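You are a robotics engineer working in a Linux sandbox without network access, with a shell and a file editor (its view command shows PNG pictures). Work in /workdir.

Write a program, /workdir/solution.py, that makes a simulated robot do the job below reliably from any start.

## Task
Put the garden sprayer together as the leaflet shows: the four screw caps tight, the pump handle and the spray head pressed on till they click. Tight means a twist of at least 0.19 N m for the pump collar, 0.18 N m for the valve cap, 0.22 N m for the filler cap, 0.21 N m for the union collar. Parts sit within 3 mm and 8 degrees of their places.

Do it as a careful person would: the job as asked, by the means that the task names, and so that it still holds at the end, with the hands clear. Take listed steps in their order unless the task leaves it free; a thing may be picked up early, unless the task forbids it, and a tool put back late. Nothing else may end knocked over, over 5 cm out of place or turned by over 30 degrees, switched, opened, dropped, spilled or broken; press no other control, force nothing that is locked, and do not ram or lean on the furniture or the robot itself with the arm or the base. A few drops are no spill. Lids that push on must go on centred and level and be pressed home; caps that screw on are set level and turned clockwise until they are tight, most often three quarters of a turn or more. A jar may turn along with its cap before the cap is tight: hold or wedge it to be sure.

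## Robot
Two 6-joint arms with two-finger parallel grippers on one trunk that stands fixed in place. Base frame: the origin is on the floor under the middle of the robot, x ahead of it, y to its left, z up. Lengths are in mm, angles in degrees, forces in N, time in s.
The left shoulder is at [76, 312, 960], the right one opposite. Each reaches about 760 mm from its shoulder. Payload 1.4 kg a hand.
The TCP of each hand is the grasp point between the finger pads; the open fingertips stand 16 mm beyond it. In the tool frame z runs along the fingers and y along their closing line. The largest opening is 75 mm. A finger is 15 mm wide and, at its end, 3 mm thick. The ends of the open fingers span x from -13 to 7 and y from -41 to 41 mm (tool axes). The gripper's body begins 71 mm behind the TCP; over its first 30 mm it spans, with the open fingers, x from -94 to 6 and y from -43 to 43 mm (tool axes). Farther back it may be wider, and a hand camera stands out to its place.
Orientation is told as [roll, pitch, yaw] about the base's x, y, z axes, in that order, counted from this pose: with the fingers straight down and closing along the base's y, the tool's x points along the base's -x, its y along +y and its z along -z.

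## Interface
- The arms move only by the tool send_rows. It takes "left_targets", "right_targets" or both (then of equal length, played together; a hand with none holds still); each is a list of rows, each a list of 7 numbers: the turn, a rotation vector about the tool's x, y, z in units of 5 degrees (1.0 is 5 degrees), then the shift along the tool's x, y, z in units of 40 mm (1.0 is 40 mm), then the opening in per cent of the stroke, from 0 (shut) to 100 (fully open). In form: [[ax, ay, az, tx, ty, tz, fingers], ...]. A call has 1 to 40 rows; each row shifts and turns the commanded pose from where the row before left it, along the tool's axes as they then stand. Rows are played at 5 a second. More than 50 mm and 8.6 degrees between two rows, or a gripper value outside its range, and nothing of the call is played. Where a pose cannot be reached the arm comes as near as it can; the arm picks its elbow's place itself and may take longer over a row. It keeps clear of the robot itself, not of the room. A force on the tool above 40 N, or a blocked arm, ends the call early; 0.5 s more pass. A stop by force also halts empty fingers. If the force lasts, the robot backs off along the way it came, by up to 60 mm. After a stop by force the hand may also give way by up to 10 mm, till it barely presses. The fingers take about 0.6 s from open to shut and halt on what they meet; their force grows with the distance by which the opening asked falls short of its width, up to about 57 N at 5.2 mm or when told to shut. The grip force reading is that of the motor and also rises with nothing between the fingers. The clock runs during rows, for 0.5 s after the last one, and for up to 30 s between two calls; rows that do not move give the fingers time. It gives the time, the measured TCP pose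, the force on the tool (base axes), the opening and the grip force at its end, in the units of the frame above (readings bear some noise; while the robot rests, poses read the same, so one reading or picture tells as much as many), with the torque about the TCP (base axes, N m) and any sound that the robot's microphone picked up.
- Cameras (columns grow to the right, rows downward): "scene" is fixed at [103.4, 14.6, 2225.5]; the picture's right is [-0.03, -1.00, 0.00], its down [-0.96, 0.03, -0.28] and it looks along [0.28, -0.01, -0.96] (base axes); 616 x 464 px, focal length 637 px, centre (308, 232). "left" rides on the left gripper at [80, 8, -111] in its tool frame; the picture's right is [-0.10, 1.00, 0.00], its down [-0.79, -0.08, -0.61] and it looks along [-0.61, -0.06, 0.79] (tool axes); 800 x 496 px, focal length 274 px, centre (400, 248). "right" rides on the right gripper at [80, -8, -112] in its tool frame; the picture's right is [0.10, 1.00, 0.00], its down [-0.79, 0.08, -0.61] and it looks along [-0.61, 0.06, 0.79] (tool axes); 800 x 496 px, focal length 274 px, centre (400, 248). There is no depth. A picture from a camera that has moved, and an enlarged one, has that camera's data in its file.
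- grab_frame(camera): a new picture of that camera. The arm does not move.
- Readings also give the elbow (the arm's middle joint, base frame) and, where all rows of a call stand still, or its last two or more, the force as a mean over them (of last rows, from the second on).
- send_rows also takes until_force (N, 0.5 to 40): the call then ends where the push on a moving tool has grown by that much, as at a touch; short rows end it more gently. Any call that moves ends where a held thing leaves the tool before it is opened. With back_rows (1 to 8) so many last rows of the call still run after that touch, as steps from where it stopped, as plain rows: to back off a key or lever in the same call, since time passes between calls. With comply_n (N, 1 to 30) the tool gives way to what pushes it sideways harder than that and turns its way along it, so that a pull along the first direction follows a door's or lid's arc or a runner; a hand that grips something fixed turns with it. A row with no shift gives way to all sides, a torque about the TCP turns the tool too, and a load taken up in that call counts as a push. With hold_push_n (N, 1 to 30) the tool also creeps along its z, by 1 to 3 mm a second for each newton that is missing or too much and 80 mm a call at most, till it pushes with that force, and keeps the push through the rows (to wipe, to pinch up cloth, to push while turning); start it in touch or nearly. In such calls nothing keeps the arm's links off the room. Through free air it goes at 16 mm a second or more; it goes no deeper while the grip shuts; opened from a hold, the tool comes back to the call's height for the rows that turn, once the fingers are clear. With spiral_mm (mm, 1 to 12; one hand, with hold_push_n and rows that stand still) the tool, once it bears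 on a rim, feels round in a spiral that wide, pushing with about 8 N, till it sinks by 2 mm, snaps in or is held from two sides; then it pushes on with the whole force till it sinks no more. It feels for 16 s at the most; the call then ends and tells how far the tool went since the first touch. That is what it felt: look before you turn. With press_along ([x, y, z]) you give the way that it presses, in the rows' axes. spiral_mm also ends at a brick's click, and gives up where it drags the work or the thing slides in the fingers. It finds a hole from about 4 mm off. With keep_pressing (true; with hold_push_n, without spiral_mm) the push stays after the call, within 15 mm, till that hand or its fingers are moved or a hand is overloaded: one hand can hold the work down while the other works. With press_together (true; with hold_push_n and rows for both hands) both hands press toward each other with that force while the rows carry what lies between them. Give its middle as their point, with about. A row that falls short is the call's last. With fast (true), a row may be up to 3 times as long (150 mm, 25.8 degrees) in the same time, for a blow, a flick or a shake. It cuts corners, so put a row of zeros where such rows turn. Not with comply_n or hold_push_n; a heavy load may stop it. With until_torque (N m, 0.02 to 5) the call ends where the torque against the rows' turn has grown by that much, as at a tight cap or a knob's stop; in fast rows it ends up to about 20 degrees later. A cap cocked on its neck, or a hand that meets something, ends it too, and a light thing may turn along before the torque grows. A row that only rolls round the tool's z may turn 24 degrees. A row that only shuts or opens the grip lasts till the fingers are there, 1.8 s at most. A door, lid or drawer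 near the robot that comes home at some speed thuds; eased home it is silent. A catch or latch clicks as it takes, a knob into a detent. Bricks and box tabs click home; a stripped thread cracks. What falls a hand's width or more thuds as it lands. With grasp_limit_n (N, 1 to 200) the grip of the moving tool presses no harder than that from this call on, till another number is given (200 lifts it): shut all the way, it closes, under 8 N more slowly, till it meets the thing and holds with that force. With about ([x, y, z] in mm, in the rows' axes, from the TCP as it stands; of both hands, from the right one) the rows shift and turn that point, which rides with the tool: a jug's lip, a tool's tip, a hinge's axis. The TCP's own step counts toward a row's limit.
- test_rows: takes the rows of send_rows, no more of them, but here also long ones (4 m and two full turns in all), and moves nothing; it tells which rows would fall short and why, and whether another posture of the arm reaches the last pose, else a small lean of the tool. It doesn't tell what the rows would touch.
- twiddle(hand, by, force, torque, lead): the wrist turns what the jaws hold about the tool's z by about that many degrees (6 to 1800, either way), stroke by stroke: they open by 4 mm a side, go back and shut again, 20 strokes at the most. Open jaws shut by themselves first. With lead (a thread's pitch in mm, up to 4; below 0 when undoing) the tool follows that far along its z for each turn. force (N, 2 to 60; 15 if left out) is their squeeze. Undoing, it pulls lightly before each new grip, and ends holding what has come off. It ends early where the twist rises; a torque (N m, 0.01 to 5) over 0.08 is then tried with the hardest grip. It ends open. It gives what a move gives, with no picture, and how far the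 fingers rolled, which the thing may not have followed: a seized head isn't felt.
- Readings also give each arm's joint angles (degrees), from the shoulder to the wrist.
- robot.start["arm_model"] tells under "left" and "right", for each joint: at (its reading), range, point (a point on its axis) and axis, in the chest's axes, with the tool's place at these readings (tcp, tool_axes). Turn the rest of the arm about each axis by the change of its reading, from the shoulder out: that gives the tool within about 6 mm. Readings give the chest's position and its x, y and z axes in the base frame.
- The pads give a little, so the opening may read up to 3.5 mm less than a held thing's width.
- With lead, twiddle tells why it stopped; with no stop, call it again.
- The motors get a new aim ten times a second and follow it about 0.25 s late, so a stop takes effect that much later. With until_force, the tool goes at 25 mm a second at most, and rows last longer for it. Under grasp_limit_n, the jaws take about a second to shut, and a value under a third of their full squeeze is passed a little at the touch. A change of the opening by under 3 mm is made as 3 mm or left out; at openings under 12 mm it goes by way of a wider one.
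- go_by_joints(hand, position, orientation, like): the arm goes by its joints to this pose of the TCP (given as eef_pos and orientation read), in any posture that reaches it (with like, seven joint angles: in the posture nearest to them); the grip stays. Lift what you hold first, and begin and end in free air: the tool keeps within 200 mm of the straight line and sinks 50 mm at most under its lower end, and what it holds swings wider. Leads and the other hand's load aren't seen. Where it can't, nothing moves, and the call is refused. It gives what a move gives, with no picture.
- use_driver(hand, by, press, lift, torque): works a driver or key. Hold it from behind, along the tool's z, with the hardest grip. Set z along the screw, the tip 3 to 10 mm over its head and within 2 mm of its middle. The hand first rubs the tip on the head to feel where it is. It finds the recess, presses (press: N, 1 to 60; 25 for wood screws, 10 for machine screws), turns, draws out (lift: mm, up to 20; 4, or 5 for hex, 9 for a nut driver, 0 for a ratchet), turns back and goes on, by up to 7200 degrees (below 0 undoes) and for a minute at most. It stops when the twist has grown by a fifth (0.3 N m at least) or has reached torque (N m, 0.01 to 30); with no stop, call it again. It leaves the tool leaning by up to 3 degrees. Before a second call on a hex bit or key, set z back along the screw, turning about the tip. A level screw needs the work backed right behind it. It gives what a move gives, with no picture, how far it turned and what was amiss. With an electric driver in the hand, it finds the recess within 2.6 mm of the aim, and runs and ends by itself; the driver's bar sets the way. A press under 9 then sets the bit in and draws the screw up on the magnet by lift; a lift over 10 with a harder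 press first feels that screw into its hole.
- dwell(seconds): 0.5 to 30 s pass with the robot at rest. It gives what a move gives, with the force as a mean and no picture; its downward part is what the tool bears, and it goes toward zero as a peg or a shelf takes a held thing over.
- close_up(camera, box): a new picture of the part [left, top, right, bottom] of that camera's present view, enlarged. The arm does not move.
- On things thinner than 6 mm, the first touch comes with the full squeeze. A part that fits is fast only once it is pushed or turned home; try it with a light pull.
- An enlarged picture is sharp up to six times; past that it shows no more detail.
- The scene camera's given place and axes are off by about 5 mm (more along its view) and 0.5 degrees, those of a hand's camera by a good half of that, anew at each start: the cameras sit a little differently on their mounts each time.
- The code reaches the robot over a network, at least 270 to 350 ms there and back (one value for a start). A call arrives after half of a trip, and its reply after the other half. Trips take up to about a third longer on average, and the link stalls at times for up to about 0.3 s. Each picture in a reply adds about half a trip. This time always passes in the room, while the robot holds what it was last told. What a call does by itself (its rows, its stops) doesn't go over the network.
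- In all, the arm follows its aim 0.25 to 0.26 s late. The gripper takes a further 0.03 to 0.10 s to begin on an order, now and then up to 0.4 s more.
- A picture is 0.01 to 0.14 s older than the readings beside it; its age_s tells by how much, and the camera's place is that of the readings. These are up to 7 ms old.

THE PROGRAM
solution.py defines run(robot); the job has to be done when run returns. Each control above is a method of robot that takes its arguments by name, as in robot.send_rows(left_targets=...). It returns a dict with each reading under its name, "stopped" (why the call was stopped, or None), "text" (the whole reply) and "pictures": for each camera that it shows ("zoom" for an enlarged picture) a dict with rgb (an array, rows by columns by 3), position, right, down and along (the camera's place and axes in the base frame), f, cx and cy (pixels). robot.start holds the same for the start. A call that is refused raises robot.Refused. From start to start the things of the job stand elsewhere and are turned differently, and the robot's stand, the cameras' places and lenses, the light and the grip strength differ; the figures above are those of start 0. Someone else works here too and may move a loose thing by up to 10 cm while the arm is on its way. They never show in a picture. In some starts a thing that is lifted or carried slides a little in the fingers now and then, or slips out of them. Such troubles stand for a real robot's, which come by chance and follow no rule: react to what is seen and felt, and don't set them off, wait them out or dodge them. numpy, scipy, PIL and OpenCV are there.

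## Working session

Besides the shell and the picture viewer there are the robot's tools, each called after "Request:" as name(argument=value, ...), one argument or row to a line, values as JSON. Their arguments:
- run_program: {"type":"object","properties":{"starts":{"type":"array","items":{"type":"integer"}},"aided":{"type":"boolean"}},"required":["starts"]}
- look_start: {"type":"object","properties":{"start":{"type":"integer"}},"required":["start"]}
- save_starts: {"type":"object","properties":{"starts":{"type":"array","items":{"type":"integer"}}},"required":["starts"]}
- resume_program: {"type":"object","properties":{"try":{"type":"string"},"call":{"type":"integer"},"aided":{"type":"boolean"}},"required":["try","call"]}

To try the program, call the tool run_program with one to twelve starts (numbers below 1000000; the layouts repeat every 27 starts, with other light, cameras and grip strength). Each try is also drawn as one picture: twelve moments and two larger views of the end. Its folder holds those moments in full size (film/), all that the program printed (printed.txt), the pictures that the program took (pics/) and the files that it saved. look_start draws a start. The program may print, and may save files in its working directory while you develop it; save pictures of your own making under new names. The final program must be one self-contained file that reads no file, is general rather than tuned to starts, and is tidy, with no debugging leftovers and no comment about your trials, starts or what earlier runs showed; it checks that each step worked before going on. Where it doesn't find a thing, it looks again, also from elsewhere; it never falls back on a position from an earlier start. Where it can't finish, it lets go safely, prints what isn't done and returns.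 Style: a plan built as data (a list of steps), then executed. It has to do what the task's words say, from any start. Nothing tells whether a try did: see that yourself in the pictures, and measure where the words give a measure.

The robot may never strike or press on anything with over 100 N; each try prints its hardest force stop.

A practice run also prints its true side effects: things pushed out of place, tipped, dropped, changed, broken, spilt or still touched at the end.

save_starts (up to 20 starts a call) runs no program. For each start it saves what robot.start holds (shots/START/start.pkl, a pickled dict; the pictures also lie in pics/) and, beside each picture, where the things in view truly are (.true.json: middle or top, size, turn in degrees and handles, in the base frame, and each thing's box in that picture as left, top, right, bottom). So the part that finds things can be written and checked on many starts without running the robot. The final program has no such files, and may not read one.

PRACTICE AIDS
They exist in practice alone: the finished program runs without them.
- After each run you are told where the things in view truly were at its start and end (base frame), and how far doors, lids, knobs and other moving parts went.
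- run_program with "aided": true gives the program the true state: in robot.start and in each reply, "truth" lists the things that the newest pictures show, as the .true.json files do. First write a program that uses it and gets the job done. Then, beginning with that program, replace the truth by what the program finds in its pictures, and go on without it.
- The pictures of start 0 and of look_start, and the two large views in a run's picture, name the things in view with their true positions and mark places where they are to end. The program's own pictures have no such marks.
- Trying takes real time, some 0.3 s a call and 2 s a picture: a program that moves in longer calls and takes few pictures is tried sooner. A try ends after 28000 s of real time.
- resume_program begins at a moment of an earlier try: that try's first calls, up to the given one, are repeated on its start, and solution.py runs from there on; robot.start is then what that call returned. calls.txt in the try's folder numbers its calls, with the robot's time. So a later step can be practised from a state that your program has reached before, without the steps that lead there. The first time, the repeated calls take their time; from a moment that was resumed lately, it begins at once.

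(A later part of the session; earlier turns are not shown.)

```bash
cd /workdir; cat src/h_cell.py
```

```text
from g_arm import *
from scipy.spatial.distance import cdist
from hooks import log, draw  #D

# --------------------------------------------------------------------------------------
# The workcell: both arms at the bench, the room that they have, and what they see
# --------------------------------------------------------------------------------------


def search(views, things, ways, members, others=(), count=4000):
    """Finds things from far off. The members (the views, or the things) move in the given ways."""
    random = np.random.default_rng(0)
    cameras_move = views[0] in members
    edges = [[Edges(view, thing, list(things) + list(others), 14 if cameras_move else 9)
              for thing in things if thing.crisp] for view in views]
    edges = [(view, group) for view, group in zip(views, edges) if sum(map(len, group))]
    centre = members[0].pose[:3, 3]
    guesses = random.normal(size=(count, ways.shape[1])) * 1.1
    for blur, keep, jitter in ((7, 60, 0.25), (3.5, 20, 0.1), (2, 2, 0)):
        moves = moves_of((-1 if cameras_move else 1) * guesses @ ways.T, centre)
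        scores = sum(likeness(view, group, moves, blur) / len(edges) for view, group in edges)
        best = guesses[np.argsort(0.002 * np.sum(guesses ** 2, 1) - scores)[:keep]]
        guesses = np.vstack([best] + [best + jitter * random.normal(size=best.shape) * random.random((keep, 1))
                                      for _ in range(1500 // keep)])
    move = moves_of(best[:1] @ ways.T, centre)[0]
    for member in members:
        member.pose = move @ member.pose


def find_bench(robot):
    """Where the tank stands in the base frame, from the scene camera."""
    picture = robot.start["pictures"]["scene"]
    for _ in range(3):
        best = 0.0, None
        for x, y in ((x, y) for y in (-70, 60, -200, 190) for x in (540, 440, 640)):
            things = make_bench()
            view = View(picture, shifted(camera_pose(picture), [-x, -y, 0]))
            search([view], things, twists(view.eye, [40, 50, 0], 0), [view])
            fit = Fit([view], things, [([view], twists(view.eye, 10, 0.5))], (12, 6), step=4)
            best = max(best, (fit.support()[0], view), key=lambda found: found[0])
            if best[0] > 0.7:
                break
        if best[0] > 0.35:
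            centre = np.array([0, 0, TANK_TOP])
            return (apply(camera_pose(picture) @ inv(best[1].pose), centre) - centre) * [1, 1, 0]
        picture = robot.grab_frame(camera="scene")["pictures"]["scene"]
    raise Trouble("the sprayer's bench isn't in sight")


class Cell:
    APART = 30.0

    def __init__(self, robot):
        origin = find_bench(robot)
        self.bench = make_bench()
        self.surroundings = make_surroundings(origin)
        self.parts = {name: Part(name) for name in OUTLINES}
        self.arms = [Arm(robot, side, origin) for side in ("left", "right")]
        self.unseen = Thing("unseen", [block((-260, 200), (-480, 480), (TABLE, 905))], crisp=False)
        self.random, self.wary = np.random.default_rng(1), True

    def other(self, arm):
        return self.arms[arm is self.arms[0]]

    def things(self, *without):
        return self.bench + [p for p in self.parts.values() if p.state != "lost" and p not in without]

    # ---- room to move

    def clearance(self, arm, postures, opening=None, load=None, without=(), alone=False, enough=25.0):
        """The room that an arm has in each of the postures, with a load (part, pose in the hand)."""
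        postures = np.atleast_2d(postures)
        balls = arm.balls(postures, arm.opening if opening is None else opening)
        if load:
            skin = apply(load[1], load[0].skin[::1 + len(load[0].skin) // 150])
            tools = arm.tools(postures)
            skin = skin @ np.swapaxes(tools[:, :3, :3], 1, 2) + tools[:, None, :3, 3]
            balls = np.concatenate([np.pad(skin, ((0, 0), (0, 0), (0, 1))), balls], 1)
            without = (*without, load[0])
        centres, radii = balls[..., :3].reshape(-1, 3), balls[..., 3].ravel()
        room = radii + enough
        unseen = [self.unseen] * self.wary
        for thing in self.things(*without) + unseen:
            room = np.minimum(room, thing.distance(centres, radii + enough))
        hand = np.tile(np.arange(balls.shape[1]) < balls.shape[1] - 11, len(balls))
        room[hand] = np.minimum(room[hand], self.surroundings.distance(centres[hand], radii[hand] + enough))
        room = room - radii
        if not alone:
            other = self.other(arm)
            theirs = other.balls(other.angles[None], other.opening)[0]
            near = np.nonzero(cdist(centres, theirs[-60:, :3]).min(1) < 190)[0]
            apart = (cdist(centres[near], theirs[:, :3]) - theirs[:, 3]).min(1) - radii[near]
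            room[near] = np.minimum(room[near], apart - self.APART)
        return room.reshape(len(postures), -1).min(1)

    def between(self, arm, a, b, pace):
        """Postures from a to b along a straight line of the joints, pace mm apart at the most."""
        tools = arm.chain.tool(np.linspace(a, b, 9))
        length = sum(max(distance, 3 * turn) for distance, turn in map(gap, tools, tools[1:]))
        return np.linspace(a, b, 2 + int(length / pace))[1:]

    def route(self, arm, goal, margin):
        """Corners of a way through free air to a posture, or None."""
        load = (arm.load, arm.in_hand) if arm.load else None
        ends = np.array([arm.angles, goal])
        at_ends = self.clearance(arm, ends, load=load, enough=margin + 1)

        def free(a, b):
            way = self.between(arm, a, b, 12.0)
            away = np.abs(way[:, None] - ends).max(2)
            needed = np.minimum(margin, np.min(at_ends - 1 + 0.8 * away, axis=1))
            return all((self.clearance(arm, way[i::3], load=load, enough=margin + 1) >= needed[i::3]).all()
                       for i in range(min(3, len(way))))

        if free(*ends):
            return [goal]
        trees = [[[ends[0]]], [[goal]]]
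        low, high = arm.chain.limits[:, 0] + 6, arm.chain.limits[:, 1] - 6
        low[2] = 12
        for attempt in range(400):
            grown, facing = trees[attempt % 2], trees[1 - attempt % 2]
            stem = grown[self.random.integers(len(grown))] if attempt > 20 else grown[0]
            shift = self.random.normal(size=3) * 40 + UP * self.random.uniform(0, 120)
            tip = arm.posture(shifted(arm.tools(stem[-1]), shift))
            tip += self.random.random() * (ends[1 - attempt % 2] - tip) * 0.4 * (attempt % 4 > 1)
            tip = np.clip(tip + self.random.normal(size=6) * min(attempt, 60) / 4, low, high)
            if not free(stem[-1], tip):
                continue
            grown.append(stem + [tip])
            for branch in sorted(facing, key=lambda way: np.abs(way[-1] - tip).max())[:2]:
                if free(tip, branch[-1]):
                    corners = (grown[-1] + branch[::-1])[::-1 if attempt % 2 else 1]
                    for i in range(len(corners) - 2, 0, -1):
                        if free(corners[i - 1], corners[i + 1]):
                            del corners[i]
                    return corners[1:]
        return None

    def travel(self, arm, tool, margin=15.0, opening=None):
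        """Moves an arm through free air to a pose; the fingers go to the opening at its end."""
        arm.nudge = np.eye(4)
        for _ in range(3):
            if arm.adrift:
                arm.resync()
            corners = self.route(arm, arm.posture(tool), margin)
            if corners is None:
                raise Trouble(f"the {arm.side} arm has no free way")
            postures = []
            for a, b in zip([arm.angles] + corners, corners):
                count = len(self.between(arm, a, b, 18.0 if arm.load else 26.0)) + 1
                shares = (1 - np.cos(np.linspace(0, np.pi, count + 1)[1:])) / 2
                postures += list(a + shares[:, None] * (b - a)) + [b]
            openings = [arm.asked] * (len(postures) - 1) + [arm.asked if opening is None else opening] * 2
            stopped = arm.play(postures + [None], openings)
            log("travel", arm.side, len(corners), len(postures), np.round(gap(arm.tool, tool), 2), stopped)  #D
            if not stopped and gap(arm.tool, tool)[0] < 10:
                return
        raise Trouble(f"the {arm.side} arm doesn't get where it should")

    def park(self, arm):
        """Takes an arm out of the way, to above its own base."""
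        home = np.array([15.0 if arm.side == "left" else -15.0, -5, 100, 60, 0, 0])
        if np.abs(arm.angles - home).max() > 10:
            self.travel(arm, arm.tools(home))

    # ---- seeing

    def viewpoint(self, arm, target, cost, room=25.0, keep_off=None, sights=None, raised=0.42):
        """A tool pose from which the arm's camera sees the target, with the least cost.

        The cost is a function of the directions of sight, the distances and the postures.
        """
        count, random = 3000, self.random
        bearing, dip = random.uniform(-np.pi, np.pi, count), np.radians(random.uniform(5, 85, count))
        sight = np.column_stack([np.cos(dip) * np.cos(bearing), np.cos(dip) * np.sin(bearing), -np.sin(dip)])
        side = np.column_stack([-np.sin(bearing), np.cos(bearing), 0 * dip])
        cameras = np.stack([side, np.cross(sight, side), sight], -1)
        cameras = (cameras @ rot(np.outer(random.uniform(-0.9, 0.9, count), UP))
                   @ rot(np.column_stack([random.uniform(-0.12, 0.12, count) - raised, random.uniform(-0.3, 0.3, count), 0 * dip])))
        distance = random.uniform(220, 400, count)
        tools = np.tile(np.eye(4), (count, 1, 1))
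        tools[:, :3, :3], tools[:, :3, 3] = cameras, target - sight * distance[:, None]
        tools = tools @ inv(arm.mount)
        postures, slack = arm.postures(tools)
        costs = cost(sight, distance, postures) + np.abs(postures - arm.angles).max(1) / 300
        sights = np.array([target]) if sights is None else sights
        hiding = self.things() + self.other(arm).blinds() if keep_off is None else keep_off[1]
        best = 0.0, None
        for batch in np.array_split([i for i in np.argsort(costs) if slack[i] > 8][:400], 20):
            if not len(batch):
                break
            for i in batch[self.clearance(arm, postures[batch], alone=keep_off is not None, enough=room + 1) > room]:
                if keep_off and self.nearest(arm, postures[i], keep_off[0]) < room + self.APART:
                    continue
                eye = (tools[i] @ arm.mount)[:3, 3]
                near = sights + 12 * unit(eye - sights)
                seen = 1 - np.any([thing.hides(eye, near) for thing in hiding], axis=0).mean()
                best = max(best, (seen - costs[i] / 4 + 100, tools[i]), key=lambda found: found[0])
                if seen == 1:
                    return best[1]
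        if best[1] is None:
            raise Trouble(f"the {arm.side} arm has no place to look from")
        return best[1]

    def nearest(self, arm, posture, balls):
        mine = arm.balls(posture[None], arm.opening)[0]
        return (cdist(mine[:, :3], balls[:, :3]) - balls[:, 3] - mine[:, 3:]).min()

    def landmarks(self):
        return self.bench + [p for p in self.parts.values() if p.state == "fitted" and p.known]

    def fit(self, views, freedoms, reaches, sought=()):
        """Fits to the landmarks, which have some play, and to the sought things."""
        marks = [thing for thing in self.landmarks() if thing not in sought]
        poses = [thing.pose for thing in marks]
        plays = [([t for t in self.bench if t.name not in ("tank", "necks")], twists(UP * BOARD, [0.7, 0.7, 0], [0, 0, 0.3]))]
        plays += [([part], part.play()) for part in marks[len(self.bench):]]
        shown = marks + list(sought)
        fit = Fit(views, shown, freedoms + plays, reaches, [t for t in self.things() if t not in shown])
        for thing, before in zip(marks, poses):
            thing.pose = before
        return fit

    def orient(self, arm):
        """Finds where an arm is by a whole picture, if that shows enough of the bench."""
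        view = arm.look(others=self.other(arm).blinds())
        ways, expected = arm.calibration.doubt(arm.angles), view.pose
        fit = self.fit([view], [([view], ways)], (8, 3, 1.5))
        if fit.support()[0] < 0.55 and fit.support()[1] > 60:
            view.pose = expected
            ways = np.hstack([ways, twists(view.eye, 5, 0.7)])
            search([view], self.bench, ways, [view])
            fit = self.fit([view], [([view], arm.calibration.doubt(arm.angles) * 2)], (6, 3, 1.5))
        log("  orient", arm.side, fit.support(), gap(expected, view.pose))  #D
        draw(fit)  #D
        if fit.support()[0] > 0.45:
            arm.calibration.learn(arm.angles, view.pose, fit.knowledge(view))
            arm.locate(view.pose)

    def observe(self, shots, sought):
        """Takes pictures and finds the cameras in them, then each sought part, then all at once.

        A shot is an arm, a point and the field round it; a sought part comes with its ways.
        """
        arms = [arm for arm, _, _ in shots]
        views = [arm.look(point, field, self.other(arm).blinds()) for arm, point, field in shots]
        cameras = [([view] + [arm.load] * bool(arm.load), twists(view.eye, 0.7, 0.15)) for arm, view in zip(arms, views)]
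        self.fit(views, cameras, (2.5, 1.2))
        for part, ways in sought:
            others = self.things(part)
            moves = ways[:3] + np.cross(ways[3:].T, apply(part.pose, part.skin[::20])[:, None]).transpose(0, 2, 1)
            reach = 2.5 * np.linalg.norm(moves, ord=2, axis=(1, 2)).max()
            if reach > 4:
                search(views, [part], ways, [part], others, 3000)
            Fit(views, [part], [([part], ways * min(1.0, 4 / reach))], (min(reach, 3.5), 1.5), others)
        fit = self.fit(views, cameras + [([part], ways) for part, ways in sought], (1.2, 0.8), [p for p, _ in sought])
        for arm, view in zip(arms, views):
            place = arm.load and arm.load.pose
            arm.locate(view.pose)
            if arm.load:
                arm.hold(place)
        draw(fit)  #D
        return fit

    def calibrate(self, arm):
        """Finds the camera on the hand by the fingers, and the arm at the bench by a few views."""
        middle, seen, views = np.array([20.0, 0, 830]), [], []
        for attempt in range(9):
            def cost(sight, distance, postures):
                novelty = sum(np.exp(-np.sum((postures - old)[:, 3:] ** 2, 1) / 2500) for old in seen)
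                return novelty + np.abs(sight[:, 2] + 0.75) + np.abs(distance - 330) / 300 + np.maximum(0.4 - sight[:, 0], 0)
            room = 25 if seen else 45
            self.travel(arm, self.viewpoint(arm, middle, cost, room), room - 5, STROKE)
            if not arm.calibration.mount_sights:
                self.find_fingers(arm)
            view = arm.look(middle, 420, self.other(arm).blinds())
            ways = arm.calibration.doubt(arm.angles)
            search([view], self.bench, ways, [view])
            Fit([view], self.bench, [([view], ways / 2)], (8, 4))
            fit = Fit([view], self.bench, [([view], ways)], (2, 1.2))
            log("calibrate", arm.side, fit.support(), np.round(gap(view.pose, arm.camera), 2))  #D
            draw(fit)  #D
            if fit.support()[0] > 0.5:
                arm.calibration.learn(arm.angles, view.pose, fit.knowledge(view))
                seen.append(arm.angles)
                views.append(view)
            if len(seen) >= 3 and arm.calibration.mount_sights:
                log(arm.calibration.values)  #D
                return views
        raise Trouble(f"the {arm.side} hand's camera doesn't find the bench")

    def scan(self, arm, target, field, earlier):
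        """A view of a place on the bench, from elsewhere than the earlier views."""
        def cost(sight, distance, postures):
            sameness = sum(np.exp(12 * (sight @ unit(target - view.eye) - 1)) for view in earlier)
            return sameness / 1.5 + np.abs(sight[:, 2] + 0.82) + np.abs(distance - 290) / 300
        self.travel(arm, self.viewpoint(arm, target, cost, raised=0.25), opening=STROKE)
        self.orient(arm)
        return arm.look(target, field, self.other(arm).blinds())

    def find_fingers(self, arm):
        view = arm.look(apply(arm.tool, [0, 0, -15]), 110)
        view.pose, view.blinds = arm.calibration.given_mount, []
        fingers = finger_outline(arm.opening)
        fit = Fit([view], [fingers], [([view], twists(view.eye, 3.0, 0.3))], (7, 3, 1.5, 0.8), step=3)
        log("fingers", fit.support(), view.eye - arm.calibration.given_mount[:3, 3])  #D
        if fit.support()[0] > 0.75:
            knowledge = fit.knowledge(view)
            scatter = np.array([0.7] * 3 + [0.005] * 3) ** 2
            arm.calibration.learn_mount(view.pose, np.linalg.solve(np.eye(6) + knowledge * scatter, knowledge))
            arm.mount = view.pose
```

```bash
cd /workdir; cat src/i_find.py
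```

```text
from h_cell import *

# --------------------------------------------------------------------------------------
# Finding the loose parts
# --------------------------------------------------------------------------------------

# Middle and spread of each colour, as the logarithms of red to green, blue to green and
# brightness, counted from those of the board.
TINTS = {
    "blue": ((-0.63, 1.0, -0.8), (0.35, 0.4, 9)), "green": ((-0.98, -0.4, -0.8), (0.35, 0.4, 9)),
    "red": ((1.2, 0.13, -0.7), (0.45, 0.2, 9)), "orange": ((0.6, -0.33, 0), (0.24, 0.28, 9)),
    "yellow": ((0.03, -0.8, 0), (0.15, 0.32, 0.7)), "brass": ((0.2, -0.75, -0.6), (0.22, 0.33, 1.0)),
    "black": ((-0.16, 0.28, -1.8), (0.2, 0.18, 0.75)), "white": ((-0.15, 0.2, 0.55), (0.12, 0.14, 0.6)),
    "grey": ((-0.13, 0.21, -0.35), (0.12, 0.12, 0.5)), "steel": ((-0.13, 0.2, -0.3), (0.16, 0.18, 1.1)),
}


def shades(colours):
    logs = np.log(colours + 8)
    return np.stack([logs[..., 0] - logs[..., 1], logs[..., 2] - logs[..., 1], logs.mean(-1)], -1)


def tinted(shade, colour):
    middle, spread = TINTS[colour]
    return np.minimum(1.5 * np.exp(-0.5 * np.sum(((shade - middle) / spread) ** 2, -1)), 1).astype(np.float32)


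def oddness(shade, usual):
    return 1 - np.exp(-0.5 * np.sum(((shade - usual) / (0.12, 0.12, 0.35)) ** 2, -1))


def glitter(view):
    """How far each pixel lies among edges of all directions, as on bright wire."""
    corners = cv2.cornerMinEigenVal(np.log(view.smooth(0.8).mean(2) + 25), 9)
    return corners / (corners + 0.004)


class Ground:
    """The bench's top as a grid of cells."""

    PITCH = 3.0

    def __init__(self, bench):
        xs, ys = np.arange(-243, 240, self.PITCH), np.arange(-480, 481, self.PITCH)
        self.shape = len(xs), len(ys)
        self.points = np.stack(np.meshgrid(xs, ys, [TABLE], indexing="ij"), -1).reshape(-1, 3)
        for level in (BOARD, 771.0, 779.5, 785.0, TANK_TOP - 0.5):
            below = self.points * [1, 1, 0] + UP * (level - 0.5)
            self.points[np.any([thing.distance(below, 1.0) < 0 for thing in bench], axis=0), 2] = level
        above = self.points + 4 * UP
        self.open = np.all([thing.distance(above, 3.0) > 2 for thing in bench], axis=0)

    def blur(self, values, sigma):
        grid = np.asarray(values, np.float32).reshape(*self.shape, -1)
        return cv2.GaussianBlur(grid, (0, 0), sigma / self.PITCH).reshape(np.shape(values))

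    def near(self, spot, radius):
        return np.linalg.norm(self.points[:, :2] - spot[:2], axis=1) < radius

    def under(self, part, margin):
        """The cells on which a part lies."""
        cells = self.near(part.centre, part.size + margin)
        cells[cells] = cdist(self.points[cells, :2], apply(part.pose, part.skin)[:, :2]).min(1) < margin
        return cells


class Survey:
    """What some views show of the ground, and the parts that lie on it."""

    def __init__(self, ground, things):
        self.ground, self.things, self.views, self.boards = ground, things, [], []
        self.cover = np.zeros(len(ground.points))
        self.tints = {colour: np.zeros(len(ground.points)) for colour in TINTS}

    def add(self, view):
        ground = self.ground
        points = ground.points + 4 * UP
        seen = ground.open & view.sees(points, self.things)
        pixels = view.project(points)[0]
        shade = shades(sample(view.smooth(0.8), pixels))
        board = seen & (ground.points[:, 2] == BOARD)
        if board.sum() > 300:
            self.boards.append(np.median(shade[board], 0))
        elif self.boards:
            self.boards.append(self.boards[-1])
        else:
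            return
        shade -= self.boards[-1]
        odd = np.zeros(len(points))
        for level in np.unique(ground.points[seen, 2]):
            cells = seen & (ground.points[:, 2] == level)
            usual = np.median(shade[cells], 0)
            for sigma in (60, 25):
                alike = cells * (1 - oddness(shade, usual))
                usual = ground.blur(shade * alike[:, None], sigma) / (ground.blur(alike, sigma)[:, None] + 1e-6)
            odd += cells * oddness(shade, usual)
        sight = view.eye - points
        weight = seen * np.minimum(view.f / np.linalg.norm(sight, axis=1) / 1.3, 1) * np.minimum(unit(sight)[:, 2] / 0.6, 1)
        self.cover += weight
        for colour, total in self.tints.items():
            cue = sample(glitter(view), view.project(points + 4 * UP)[0]) if colour == "steel" else odd
            total += weight * cue * tinted(shade, colour)
        view.forget()
        self.views.append(view)

    def spots(self, part, taken, count):
        """The places that look most like the part's colour and size."""
        sigma = max(5.0, part.size / 3.5)
        signs = self.tints[COLOURS[part.name]] / (self.cover + 0.3) * ~taken
        left, spots = self.ground.blur(signs, sigma) * self.ground.open, []
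        least = max(0.3 * left.max(), 0.03)
        while len(spots) < count and left.max() > least:
            spot = self.ground.points[np.argmax(left)].copy()
            for _ in range(3):
                cells = self.ground.near(spot, part.size + 5)
                spot[:2] = np.average(self.ground.points[cells, :2], 0, signs[cells] ** 2 + 1e-9)
            left[self.ground.near(self.ground.points[np.argmax(left)], 1.2 * part.size + 8)] = 0
            spots.append(spot)
        return spots

    def closely(self, part, point):
        """Whether two of the views are close ones of a part at a point."""
        return sum(view.shows(view.project(point)[0]) and view.f / np.linalg.norm(view.eye - point)
                   > 0.7 * view.size[1] / (3 * part.size + 70) for view in self.views) > 1

    def views_of(self, part, spot):
        """The sharpest views of a spot, cut to it; they heed the edges beside the part's colour."""
        around = spot + np.array([[0, 0, 10], [8, 0, 8], [-8, 0, 8], [0, 8, 8], [0, -8, 8], [0, 0, 20]])
        worth = [view.sees(around, self.things).mean() * view.f / np.linalg.norm(view.eye - spot) for view in self.views]
        views, colour = [], COLOURS[part.name]
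        for i in [i for i in np.argsort(worth)[::-1][:4] if worth[i] > 0.5]:
            view = self.views[i].cut(spot + UP * part.size / 2, 1.7 * part.size + 25)
            shade = shades(view.smooth(0.8))
            view.tint = tinted(shade - self.boards[i], colour)
            if colour == "steel":
                view.tint = cv2.blur(view.tint, (7, 7)) * glitter(view) ** 2
            elif colour in ("white", "grey"):
                usual = cv2.medianBlur(cv2.resize(view.rgb, (48, 48), interpolation=cv2.INTER_AREA), 21)
                usual = shades(cv2.resize(usual, tuple(view.size)).astype(np.float32))
                view.tint *= np.sqrt(oddness(shade, usual))
            view.tint = cv2.blur(cv2.morphologyEx(view.tint, cv2.MORPH_CLOSE, np.ones((5, 5))), (3, 3))
            view.heed = 0.15 + cv2.blur(cv2.dilate(view.tint, np.ones((9, 9))), (5, 5))
            views.append(view)
        return views

    def filling(self, part, spot, views, rest, uneven):
        """Poses near a way of resting at a spot in which the part lies best within its colour."""
        random, count = np.random.default_rng(0), 2500
        points = part.outposts - part.middle
        lean = uneven * 0.3 * random.normal(size=(count, 3)) * [1, 1, 0] * (random.random((count, 1)) < 0.7)
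        turns = rot(lean) @ rot(np.outer(random.uniform(0, 2 * np.pi, count), UP)) @ rest
        middles = spot + (3 + part.size / 4) * random.normal(size=(count, 3)) * [1, 1, 0]
        middles[:, 2] = (random.choice(self.ground.points[self.ground.near(spot, part.size), 2], count)
                         - (turns[:, 2] @ points.T).min(1))
        for keep, jitter in ((120, 1.0), (40, 0.5), (40, 0.0)):
            placed = points @ np.swapaxes(turns, 1, 2) + middles[:, None]
            scores = sum(np.mean(np.where(view.shows(pixels), sample(view.tint, pixels), 0.4), 1)
                         for view in views for pixels in [view.project(placed)[0]])
            best = np.argsort(-scores)[:keep]
            if jitter:
                best, noise = np.repeat(best, 1600 // keep), jitter * random.normal(size=(2, 1600 // keep * keep, 3))
                turns = rot(noise[0] * [0.07 * uneven, 0.07 * uneven, 0.1]) @ turns[best]
                middles = middles[best] + noise[1] * [2, 2, 1.5 * uneven]
        return [(scores[i] / len(views), pose(middles[i] - turns[i] @ part.middle, turns[i])) for i in best]

    def guesses(self, part, spot, views, uneven):
        """The likeliest poses, unlike each other, in which the part can rest near a spot."""
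        def unlike(found, count, apart):
            kept, used = [], 2 if part.round else slice(3)
            for score, place in sorted(found, key=lambda f: -f[0]):
                if all(np.linalg.norm(place[:3, used] - other[:3, used]) > apart for _, other in kept):
                    kept.append((score, place))
            return kept[:count]

        span = np.arange(-2, 3) * 1.5
        shifts = np.array([pose([x, y, z]) for x in span for y in span for z in span[1:4]])
        found = []
        for rest in part.rests:
            for filled, place in unlike(self.filling(part, spot, views, rest, uneven), 4, 0.2):
                lying = part.round and abs(place[2, 2]) < 0.6
                for part.pose in [place] + lying * [turned(place, np.pi * UP, apply(place, part.middle))]:
                    edges = [Edges(view, part, (), 5, 60) for view in views]
                    scores = sum(likeness(e.view, [e], shifts, 2.5) for e in edges if len(e)) + np.zeros(len(shifts))
                    found.append((filled + 2 * scores.max() / len(views), shifts[np.argmax(scores)] @ part.pose))
        return [place for _, place in unlike(found, 5, 0.3)]

    def judge(self, part, place, views, rough):
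        """Fits a part from a pose near its own, and weighs what the views show of it."""
        part.pose, eyes = place, [view.pose for view in views]
        Fit(views, [part], [([part], twists(part.centre, 2, 6 if rough else 3))], (4, 2), self.things, 5)
        cameras = [([view], twists(view.eye, 0.4, 0.05)) for view in views]
        fit = Fit(views, [part], [([part], twists(part.centre, 1.5, 2))] + cameras, (1.5,), self.things, 5)
        skin, colours = apply(part.pose, part.outposts), [np.zeros(1)]
        for view, before in zip(views, eyes):
            colours.append(sample(view.tint, view.project(skin)[0])[view.sees(skin, self.things)])
            view.pose = before
        colour = float(np.concatenate(colours).mean())
        evidence = sum(np.sum((hits - part.crispness + 0.1) * g.depth / g.view.f) for g, hits in zip(fit.groups, fit.hits))
        sharp = [unit(part.centre - view.eye) for view in views if fit.support(view=view)[1] > 15
                 and part.size * view.f / np.linalg.norm(part.centre - view.eye) > 21]
        parallax = max((angle_between(a, b) for a in sharp for b in sharp), default=0)
        return Finding(part, part.pose, evidence * colour ** 2, fit.support()[0] - part.crispness, colour, parallax)

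    def findings(self, part, expected, spots):
        """What speaks for the part being in the expected poses or, failing that, at the spots."""
        findings = []
        for place in expected:
            views = self.views_of(part, apply(place, part.middle))
            findings += [self.judge(part, place, views, True)] if views else []
        for spot in spots:
            if any(finding.sure for finding in findings):
                break
            views = self.views_of(part, spot)
            uneven = np.ptp(self.ground.points[self.ground.near(spot, part.size + 4), 2]) > 1
            for place in self.guesses(part, spot, views, uneven) if views else ():
                findings.append(self.judge(part, place, views, uneven))
        return findings


class Finding(namedtuple("Finding", "part pose evidence surplus colour parallax")):
    """A pose that a part may have. The surplus is the share of its outline seen beyond what is needed."""

    @property
    def fair(self):
        return self.surplus > 0.06 and self.colour > 0.33 and self.evidence > 0 and self.parallax > 12

    @property
    def sure(self):
        return self.surplus > 0.26 and self.colour > 0.45 and self.parallax > 20


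class Finder:
    """Looks for the lost parts with the hands' cameras."""

    def __init__(self, cell):
        self.cell, self.ground = cell, Ground(cell.bench)

    def lost(self):
        return [part for part in self.cell.parts.values() if part.state == "lost"]

    def search(self, wanted, views=()):
        """Looks first where the wanted parts were last, then round there, then all over the bench."""
        cell, ground = self.cell, self.ground
        survey, inspected = Survey(ground, cell.things()), []
        for view in views:
            survey.add(view)
        last = {part: [part.pose] * part.placed + [pose(STANDS[name]) for name in STANDS if name == part.name]
                for part in self.lost()}
        for part in wanted:
            if part.placed:
                self.inspect(survey, part, part.centre)
        self.accept(survey, last, 0, inspected)
        x, y, _ = ground.points.T
        bench = (x < 185) & (np.abs(y) < 410)
        around = np.any([ground.near(part.centre, 135) if part.placed else bench for part in wanted], axis=0)
        for region, cover in ((around, 1.3), (bench, 1.3), (ground.open, 2.6)):
            if all(part.state != "lost" for part in wanted):
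                return
            self.sweep(survey, region * np.maximum(cover - survey.cover, 0), cover)
            self.accept(survey, last, 3, inspected)
            for part in wanted * 3:
                spots = survey.spots(part, self.taken(inspected, part), 1) if part.state == "lost" else []
                for spot in spots:
                    self.inspect(survey, part, spot + UP * min(part.size / 2, 15))
                    inspected.append((part, spot))
                    self.accept(survey, last, 0, inspected)

    def scan(self, survey, target, field, earlier):
        arm = self.cell.arms[int(target[1] < 0)]
        for arm in (arm, self.cell.other(arm)):
            try:
                return survey.add(self.cell.scan(arm, target, field, earlier))
            except Trouble as trouble:
                log("scan", trouble)  #D
                self.cell.park(arm)

    def sweep(self, survey, need, cover):
        """Takes views of the ground where it has been seen least."""
        need = need * self.ground.open
        for _ in range(10):
            lack = self.ground.blur(np.minimum(need, np.maximum(cover - survey.cover, 0)), 35)
            target = self.ground.points[np.argmax(lack * self.ground.open)]
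            if lack.max() < 0.12:
                return
            log("sweep", target, lack.max())  #D
            earlier = [view for view in survey.views if view.sees(target[None] + 9 * UP, survey.things)[0]]
            self.scan(survey, target + 12 * UP, 320, earlier)
            need = need * np.where(self.ground.near(target, 70), 0.4, 1)

    def inspect(self, survey, part, target):
        """Takes two close views of a place."""
        log("inspect", part.name, target)  #D
        first = len(survey.views)
        for _ in range(2):
            self.scan(survey, target, 3 * part.size + 70, survey.views[first:])

    def taken(self, inspected=(), part=None):
        """The cells on which known parts lie, or where a part has been looked for in vain."""
        cells = [self.ground.under(p, 7) for p in self.cell.parts.values() if p.state == "loose"]
        cells += [self.ground.near(spot, part.size + 8) for p, spot in inspected if p is part]
        return np.any(cells + [~self.ground.open], axis=0)

    def accept(self, survey, last, count, inspected):
        """Takes the best findings for true, while they are sure or have been seen from near."""
        while True:
            findings, taken, before = [], self.taken(), len(self.lost())
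            for part in self.lost():
                place = part.pose
                spots = [spot for p, spot in inspected[-1:] if COLOURS[p.name] == COLOURS[part.name]]
                findings += survey.findings(part, last[part], spots + survey.spots(part, taken, count))
                part.pose = place
            claimed = []
            for finding in sorted(findings, key=lambda f: -f.evidence):
                part, centre = finding.part, apply(finding.pose, finding.part.middle)
                rivals = [other for other in claimed if other[0] is part or np.linalg.norm(other[1] - centre) < 15]
                claimed += [] if rivals else [(part, centre)]
                closely = survey.closely(part, centre)
                if not rivals: log("  finding", part.name, centre, angle_between(finding.pose[:3, 2], UP), np.array(finding[2:]), closely)  #D
                if not rivals and (finding.sure or finding.fair and closely) and not self.clashes(part, finding.pose):
                    part.pose, part.state, part.placed = self.settled(part, finding.pose), "loose", True
                    survey.things.append(part)
            if len(self.lost()) in (0, before):
                return

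    def clashes(self, part, place):
        """Whether a part in this pose would lie deep inside another or under the table."""
        skin = apply(place, part.skin)
        return skin[:, 2].min() < TABLE - 4 or any(
            np.mean(other.distance(skin, 3.0) < 1.5) > 0.3 for other in self.cell.parts.values() if other.state == "loose")

    def settled(self, part, place):
        """A pose as found, made to lie on the ground where that is level."""
        part.pose = place
        if part.reversible and part.axis[2] < 0:
            part.pose = part.reversed(place)
        levels = self.ground.points[self.ground.under(part, 3), 2]
        if len(levels) and np.ptp(levels) < 1 and part.round:
            for rest in part.rests:
                wanted = unit(part.axis * [1, 1, 0]) * np.sqrt(max(1 - rest[2, 2] ** 2, 0)) + UP * rest[2, 2]
                laid = part.laid(rot(swing(part.axis, wanted)) @ part.pose[:3, :3], np.array([*part.centre[:2], levels[0]]))
                if angle_between(part.axis, wanted) < 7 and abs(apply(laid, part.middle)[2] - part.centre[2]) < 3:
                    return laid
        return part.pose
```

```bash
cd /workdir; cat src/j_grasp.py src/k_skill.py
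```

```text
from i_find import *

# --------------------------------------------------------------------------------------
# Choosing grasps
# --------------------------------------------------------------------------------------

# The cylinders by which a part may be held: radius, lower and upper end.
GRIPS = {
    "sieve": [(17.1, 34.3, 43)], "seal": [(20.3, 0, 12)], "pin": [(3, 6, 47)], "dip tube": [(11, 86.8, 99)],
    "spring": [(6.2, 0, 19.7)], "barrel": [(22.9, 84.2, 92.8)], "riser": [(5.5, 14, 61)],
    "rod": [(4.9, 95, 139)], "bush": [(18.9, 8.3, 17)], "filler cap": [(21.95, 0, 22.7)],
    "valve cap": [(15.9, 0, 25)], "union collar": [(16.45, 0, 31.4)], "pump collar": [(28.85, 0, 41.8)],
    "handle": [(21.95, 19.1, 26.1)], "head": [(13, 0, 39), (6.05, 15, 50)],
}
TILTS = (-120, -105, -90, -75, -60, -45, -30, -15, 0, 10, 20, 28, 35, 42, 50, 60, 70, 80, 90, 105, 120, 135)
YAWS = np.arange(0, 360, 10.0)


def spun(degrees):
    """Turns about z, as an array of poses."""
    poses = np.tile(np.eye(4), (np.size(degrees), 1, 1))
    poses[:, :3, :3] = rot(np.outer(np.radians(degrees), UP))
    return poses


class Grasp:
    """Poses of the tool on a part that differ only by their turn round the cylinder that is held."""

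    def __init__(self, zone, radius, low, high, tilt, height, depth):
        axes = tool_axes(0, tilt)
        self.tools = zone @ spun(YAWS) @ pose(UP * height - depth * axes[:, 2], axes)
        self.width, self.tilt, self.point = 2 * radius, tilt, apply(zone, UP * height)
        line = np.arange(low, high, 0.5) - height
        x, z = line * axes[2, 0], depth + line * axes[2, 2]
        pad = (z < 15) & (z > -12) & (x < 7) & (x > np.minimum(z - 21, -6))
        self.touch = 0.5 * pad.sum()
        self.cost = 6 / max(min(self.touch, 16), 0.1) + abs(tilt - 28) / 100 + (depth - 8) / 20
        self.label = (tilt, round(height, 1), depth, self.touch)  #D


def grasps_of(part):
    grasps = []
    for zone, (radius, low, high) in zip((np.eye(4), NOZZLE_PLACE), GRIPS[part.name]):
        heights = high + np.array([5, 3.5, 2, 0, -2, -4, -7, -11, -16, -24, -32])
        grasps += [Grasp(zone, radius, low, high, tilt, height, depth) for tilt in TILTS
                   for height in heights[heights > low + 2]
                   for depth in ((8, 11, 13.5) if abs(tilt) >= 45 and radius < 14 else (8,))]
    return sorted((grasp for grasp in grasps if grasp.touch >= 4.5), key=lambda grasp: grasp.cost)


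class Stop:
    """How an arm takes a part from a pose or leaves it there."""

    def __init__(self, arm, tool, opening, back, cost):
        self.arm, self.tool, self.opening, self.back, self.cost = arm, tool, opening, back, cost


class Planner:
    def __init__(self, cell):
        self.cell = cell

    def stops(self, arm, part, place, tools, width, rise):
        """The Stop (or None) for each of the tool poses, with the part resting at the place."""
        stops = [None] * len(tools)
        postures, slack = arm.postures(tools)
        slack = np.minimum(slack, arm.postures(shifted(tools, UP * rise))[1])
        keep = np.nonzero((slack > 7) & (tools[:, 2, 2] < 0.3))[0]
        before, part.pose = part.pose, place
        for play in (6.0, 3.5):
            opening = min(width + 2 * play, STROKE)

            def room(indices, shift, without=()):
                at, spare = arm.postures(shifted(tools[indices], np.zeros(3)) + pose_shifts(shift))
                found = self.cell.clearance(arm, at, opening, None, without, alone=True, enough=14.0)
                return np.where(spare > 3, found, -1)

            if not len(keep):
                break
            shut = self.cell.clearance(arm, postures[keep], width, None, [part], alone=True, enough=14.0)
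            rooms = np.minimum(room(keep, np.zeros(3)), shut)
            fits = keep[rooms > 1.0]
            rooms = rooms[rooms > 1.0]
            for share in (0.4, 1.0) if len(fits) else ():
                rooms = np.minimum(rooms, room(fits, UP * rise * share, [part]))
            for lift in (0.6, 0.0, 10.0):
                open_ = np.array([stops[i] is None for i in fits], bool) & (rooms > 1.0)
                if not open_.any():
                    break
                indices, least = fits[open_], rooms[open_]
                backs = 45 * unit(lift * UP - tools[indices, :3, 2])
                for share in (0.12, 0.3, 0.5, 0.75):
                    least = np.minimum(least, room(indices, backs * share))
                far = room(indices, backs)
                for i, back, near, end in zip(indices, backs, least, far):
                    if near > 1.0 and end > 3:
                        cost = (0.8 / min(near, 4) + 3 / min(slack[i], 25) + 1 / min(end, 12) + 0.6 / play
                                + max(75 - postures[i, 2], 0) / 70 + abs(postures[i, 4]) / 300 + abs(postures[i, 5]) / 600)
                        stops[i] = Stop(arm, tools[i], opening, back, cost)
            keep = np.array([i for i in keep if stops[i] is None], int)
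        part.pose = before
        return stops

    def transfer(self, part, start, goal, rises, turns=YAWS, arms=None, screwing=False):
        """The best grasp with its stops for taking a part from start to goal, or None."""
        best, state = (np.inf, None), part.state
        part.state = "loose"
        for grasp in grasps_of(part):
            for arm in arms or self.cell.arms:
                if grasp.cost + 1.15 > best[0]:
                    break
                goals = goal @ grasp.tools if part.round else (goal @ spun(turns)[:, None] @ grasp.tools).reshape(-1, 4, 4)
                if min(arm.postures(tools)[1].max() for tools in (goals, start @ grasp.tools)) < 4:
                    continue
                picks = self.stops(arm, part, start, start @ grasp.tools, grasp.width, rises[0])
                if not any(picks):
                    continue
                puts = self.stops(arm, part, goal, goals, grasp.width, rises[1])
                puts = strokes(puts) if screwing else puts
                pairs = ([(min(filter(None, s), key=lambda stop: stop.cost, default=None) for s in (picks, puts))]
                         if part.round else zip(picks * len(turns), puts))
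                for pick, put in pairs:
                    if pick and put and grasp.cost + pick.cost + put.cost < best[0]:
                        best = grasp.cost + pick.cost + put.cost, (grasp, pick, put)
        part.state = state
        return best[1]


def strokes(stops):
    """Stops from which the hand can go on clockwise through the stops of the next yaws."""
    found = []
    for first, stop in enumerate(stops):
        run = []
        while len(run) < 13 and stops[(first - len(run)) % len(stops)]:
            run.append(stops[(first - len(run)) % len(stops)])
            if len(run) > 3:
                cost = np.mean([s.cost for s in run]) / 2 + max(s.cost for s in run) / 2 + 4 / (len(run) - 1)
                found.append(Stop(stop.arm, stop.tool, min(s.opening for s in run), stop.back, cost))
                found[-1].sweep, found[-1].last = YAWS[len(run) - 1], run[-1]
    return found


def pose_shifts(shifts):
    """What must be added to poses to shift them."""
    added = np.zeros(np.shape(shifts)[:-1] + (4, 4))
    added[..., :3, 3] = shifts
    return added
from j_grasp import *
from hooks import S  #D

# --------------------------------------------------------------------------------------
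# Skills
# --------------------------------------------------------------------------------------


class Fitter:
    def __init__(self, robot):
        self.cell = Cell(robot)
        self.planner = Planner(self.cell)

    # ---- holding

    def close(self, arm, part, width, squeeze=30):
        if part.name == "seal":
            width, squeeze = width / 2 + 1, 12
        arm.grip(0, grasp_limit_n=squeeze)
        log("  gripped", arm.opening, "of", width)  #D
        if not width - 4.5 < arm.opening < width + 1.5:
            raise Trouble(f"the fingers don't hold the {part.name}")

    def pick(self, part, grasp, stop, rise):
        cell, arm = self.cell, stop.arm
        hold = inv(part.pose) @ stop.tool
        cell.travel(arm, shifted(stop.tool, stop.back), opening=stop.opening)
        cell.orient(arm)
        for spread in (3.0, 1.0):
            free = [(part, twists(part.centre, [spread, spread, 0.7], [0.3, 0.3, 0]))]
            before = part.pose
            fit = cell.observe([(arm, part.centre, 2.6 * part.size + 25)], free)
            log("  look", part.name, fit.support(part), part.pose[:3, 3] - before[:3, 3], "nudge", gap(arm.nudge @ arm.tool, arm.tool))  #D
            if spread > 1:
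                arm.approach(part.pose @ hold, 10 * unit(stop.back), within=1.2, tries=2)
        if gap(arm.tool, part.pose @ hold)[0] > 1.4:
            arm.approach(part.pose @ hold, 10 * unit(stop.back), within=1.2, tries=3)
        log("  at grasp", twist_between(part.pose @ hold, arm.tool) * [1, 1, 1, 57, 57, 57])  #D
        self.close(arm, part, grasp.width)
        arm.load, arm.in_hand, part.state = part, inv(arm.tool) @ part.pose, "held"
        arm.in_hand[1, 3] -= apply(arm.in_hand, grasp.point)[1]
        if part.name == "seal":
            line = arm.in_hand[1, :3]
            part.solids[0].place = pose(rotation=np.eye(3) - (1 - (arm.opening + 0.5) / grasp.width) * np.outer(line, line))
        arm.slide(shifted(arm.tool, UP * rise), 6.0)

    def slips(self, arm, scale=1.0):
        """The ways in which a held part may have moved in the fingers."""
        pads = apply(arm.tool, [0, 0, 8])
        return twists(pads, np.array([1.5, 0.4, 1.5]) * scale, np.array([1.2, 3, 1.2]) * scale, arm.tool)

    def let_go(self, arm, stop):
        arm.load.solids[0].place = np.eye(4)
        arm.load = None
        arm.grip(stop.opening)
        arm.slide(shifted(arm.tool, stop.back), 7.0)

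    # ---- inserting

    def post_watcher(self, arm, tools, part, places):
        """Takes the other arm to where it sees a part at some places from the side while this one works."""
        cell, watcher = self.cell, self.cell.other(arm)
        postures = arm.postures(tools)[0]
        busy = arm.balls(postures, STROKE).reshape(-1, 4)
        across = unit(tools[0][:3, 1] * [1, 1, 0])

        def cost(sight, distance, postures):
            return 1.5 * (1 - np.abs(sight @ across)) + np.abs(sight[:, 2] + 0.4) + distance / 600

        hiding = cell.things(part) + arm.blinds(postures[0], arm.opening)[1:]
        around = (part.radius + 3) * np.array([[0, 0, 0], [1, 0, 0], [-1, 0, 0], [0, 1, 0], [0, -1, 0]])
        sights = np.concatenate([place + around + UP * up for place in places for up in (4, 16)])
        cell.travel(watcher, cell.viewpoint(watcher, sights.mean(0), cost, keep_off=(busy, hiding), sights=sights))
        cell.orient(watcher)

    def watch(self, part, neck, sought):
        """Looks with both cameras at a part on or over a neck."""
        low, high = np.array([*NECKS[neck], 835.0]), apply(part.pose, UP * part.height)
        field = max(105.0, np.linalg.norm(high - low) + 30)
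        return self.cell.observe([(arm, (low + high) / 2, field) for arm in self.cell.arms], sought)

    def sight(self, arm, step, guide=None, scale=0.5):
        """Finds the held part, and the guide that it is to go onto."""
        part = arm.load
        for scale in (scale, 2.0, 4.0):
            before, sought = arm.in_hand, [(part, self.slips(arm, scale))]
            if guide:
                guide.pose = guide.home
                sought.append((guide, 1.3 * guide.play()))
            fit = self.watch(part, step.neck, sought)
            log("  sight", fit.support(part), guide and fit.support(guide), "off", part.pose[:3, 3] - [*NECKS[step.neck], 0], "guide", guide and (apply(guide.pose, UP * guide.height)[:2] - NECKS[step.neck]), "lean", np.degrees(swing(part.axis, UP))[:2], "F", arm.force, "hand", apply(arm.in_hand, [0, 0, 0]))  #D
            if fit.shows(part):
                return
            arm.hold(arm.tool @ before)
        raise Trouble(f"the {part.name} isn't seen in the hand")

    def upright_at(self, arm, spot, height):
        """The tool pose that puts the held part upright over a spot, with its foot at a height."""
        foot = arm.load.pose[:3, 3]
        return shifted(turned(arm.tool, swing(arm.load.axis, UP), foot), [*spot[:2], height] - foot)

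    def spot(self, step, guide):
        """What the part is to be centred on: the top of a guide, or else the neck."""
        if guide is None:
            return np.array([*NECKS[step.neck], 0.0])
        guide = self.cell.parts[guide]
        return apply(guide.pose, UP * guide.height) * [1, 1, 0]

    def hover(self, arm, spot, height):
        arm.approach(self.upright_at(arm, spot, height), 9 * UP, spot + UP * height, 0.7)

    def line_up(self, arm, step):
        guide = step.gates[0][1]
        for _ in range(4):
            self.hover(arm, self.spot(step, guide), step.above + 3)
            self.sight(arm, step, self.cell.parts.get(guide))
            miss = np.linalg.norm((arm.load.pose[:3, 3] - self.spot(step, guide))[:2])
            if miss < 0.9 and angle_between(arm.load.axis, UP) < 1.3:
                return

    def wiggle(self, arm, tool, radius):
        """Moves round a pose in a spiral, and back to it."""
        turns = np.linspace(0, 4 * np.pi, 25)
        radii = radius * np.interp(turns, [0, 2 * np.pi, 3.6 * np.pi, 4 * np.pi], [0.3, 0.8, 1, 0])
        tools = [shifted(tool, [r * np.cos(a), r * np.sin(a), 0]) for r, a in zip(radii, turns)]
        arm.play(list(arm.postures(tools)[0]) + [None], touching=True)

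    def pass_gate(self, arm, step, height, guide):
        part, spot = arm.load, self.spot(step, guide)
        if part.pose[2, 3] > height + 12:
            self.hover(arm, spot, height + 3)
        depth = max(height - 5, step.seat - 1)
        tool = self.upright_at(arm, spot, depth)
        arm.slide(tool, 2.5, touching=True)
        for radius in (2.0, 3.2, None):
            self.sight(arm, step)
            if part.pose[2, 3] < height - 0.4 * (height - depth) and angle_between(part.axis, UP) < 3:
                return True
            log(" blocked at", height)  #D
            if radius is None or angle_between(part.axis, UP) > 4:
                return False
            self.wiggle(arm, tool, radius)

    def lower(self, arm, step):
        """Takes the held part down through its gates."""
        self.sight(arm, step, self.cell.parts.get(step.gates[0][1]), 1.5)
        for _ in range(4):
            self.line_up(arm, step)
            if all(self.pass_gate(arm, step, *gate) for gate in step.gates):
                return self.spot(step, step.gates[-1][1])
            arm.slide(shifted(arm.tool, UP * (step.above + 6 - arm.load.pose[2, 3])), 5.0)
        raise Trouble(f"the {arm.load.name} doesn't go in")

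    def bring(self, step):
        """Picks a part up and takes it to above its neck."""
        cell, part = self.cell, self.cell.parts[step.part]
        goal, above = pose([*NECKS[step.neck], step.seat]), step.above - step.seat + 12
        rise = 45 if part.name in ("dip tube", "rod") else 28
        grasp, pick, put = self.planner.transfer(part, part.pose, goal, (rise, above + 5),
                                                 screwing=part.name.endswith(("cap", "collar")))
        arm = pick.arm
        log(part.name, arm.side, grasp.label, pick.cost, put.cost, arm.posture(pick.tool), arm.posture(put.tool), getattr(put, 'sweep', 0))  #D
        cell.park(cell.other(arm))
        self.pick(part, grasp, pick, rise)
        cell.travel(arm, shifted(put.tool, UP * above))
        cell.orient(arm)
        tools = [shifted(put.tool, UP * above), put.tool, shifted(put.tool, put.back)]
        sweep = np.radians(np.arange(20, getattr(put, "sweep", 0) + 20, 20))
        tools = np.array(tools + [turned(put.tool, -angle * UP, goal[:3, 3]) for angle in sweep])
        self.post_watcher(arm, tools, part, [np.array([*NECKS[step.neck], z]) for z in (step.above, step.gates[-1][0])])
        return arm, put

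    # ---- screwing

    def swing_round(self, arm, start, spot, first, last, sink=0.0):
        """Postures that turn the tool clockwise round a spot, from one angle to another."""
        angles = np.linspace(first, last, 2 + int(abs(last - first) / 6))
        return list(arm.postures([shifted(turned(start, -np.radians(a) * UP, spot), -UP * sink * a / 360)
                                  for a in angles[1:]])[0])

    def twist(self, arm, spot):
        """The torque, in N m, that the hand meets against a clockwise turn round a spot."""
        return arm.moment[2] + np.cross(arm.tool[:3, 3] - spot, arm.force)[2] / 1000

    def screw(self, arm, stop, step):
        part, spot = arm.load, np.array([*NECKS[step.neck], 0.0])
        squeeze = 0.55 / (2 * 0.55 * part.radius / 1000)
        start = self.upright_at(arm, spot, part.pose[2, 3])
        height, arm.load, part.state, part.known = part.pose[2, 3], None, "fitted", False
        for stroke in range(30):
            self.close(arm, part, 2 * part.radius, squeeze)
            pressed = shifted(start, -UP * (2.0 if stroke == 0 else 0.5))
            stopped = arm.play(self.swing_round(arm, pressed, spot, 0, stop.sweep, 3.0), touching=True, until_torque=0.25)
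            turn = -np.degrees(twist_between(start, arm.tool)[5])
            log(" stroke", stroke, turn, self.twist(arm, spot), arm.force, S["tr"](part.name))  #D
            if stopped and turn < stop.sweep - 25:
                for _ in range(4):
                    arm.play(self.swing_round(arm, pressed, spot, turn, turn + 6, 3.0), touching=True)
                    turn += 6
                    log("   more", self.twist(arm, spot), arm.force, S["tr"](part.name))  #D
                break
            back = self.swing_round(arm, start, spot, turn, 0)
            arm.play([None] * 2 + back + [None], [stop.opening] * (len(back) + 3))
            sunk = 3.0 * turn / 360
            part.pose = shifted(part.pose, -UP * sunk)
            if stroke % 3 == 0:
                fit = self.watch(part, step.neck, [(part, twists(part.centre, [0.7, 0.7, 1.5], [1.5, 1.5, 0]))])
                log("  cap", fit.support(part), part.pose[:3, 3] - spot, part.axis)  #D
            start, height = shifted(start, UP * (part.pose[2, 3] - height)), part.pose[2, 3]
        arm.load = part
```

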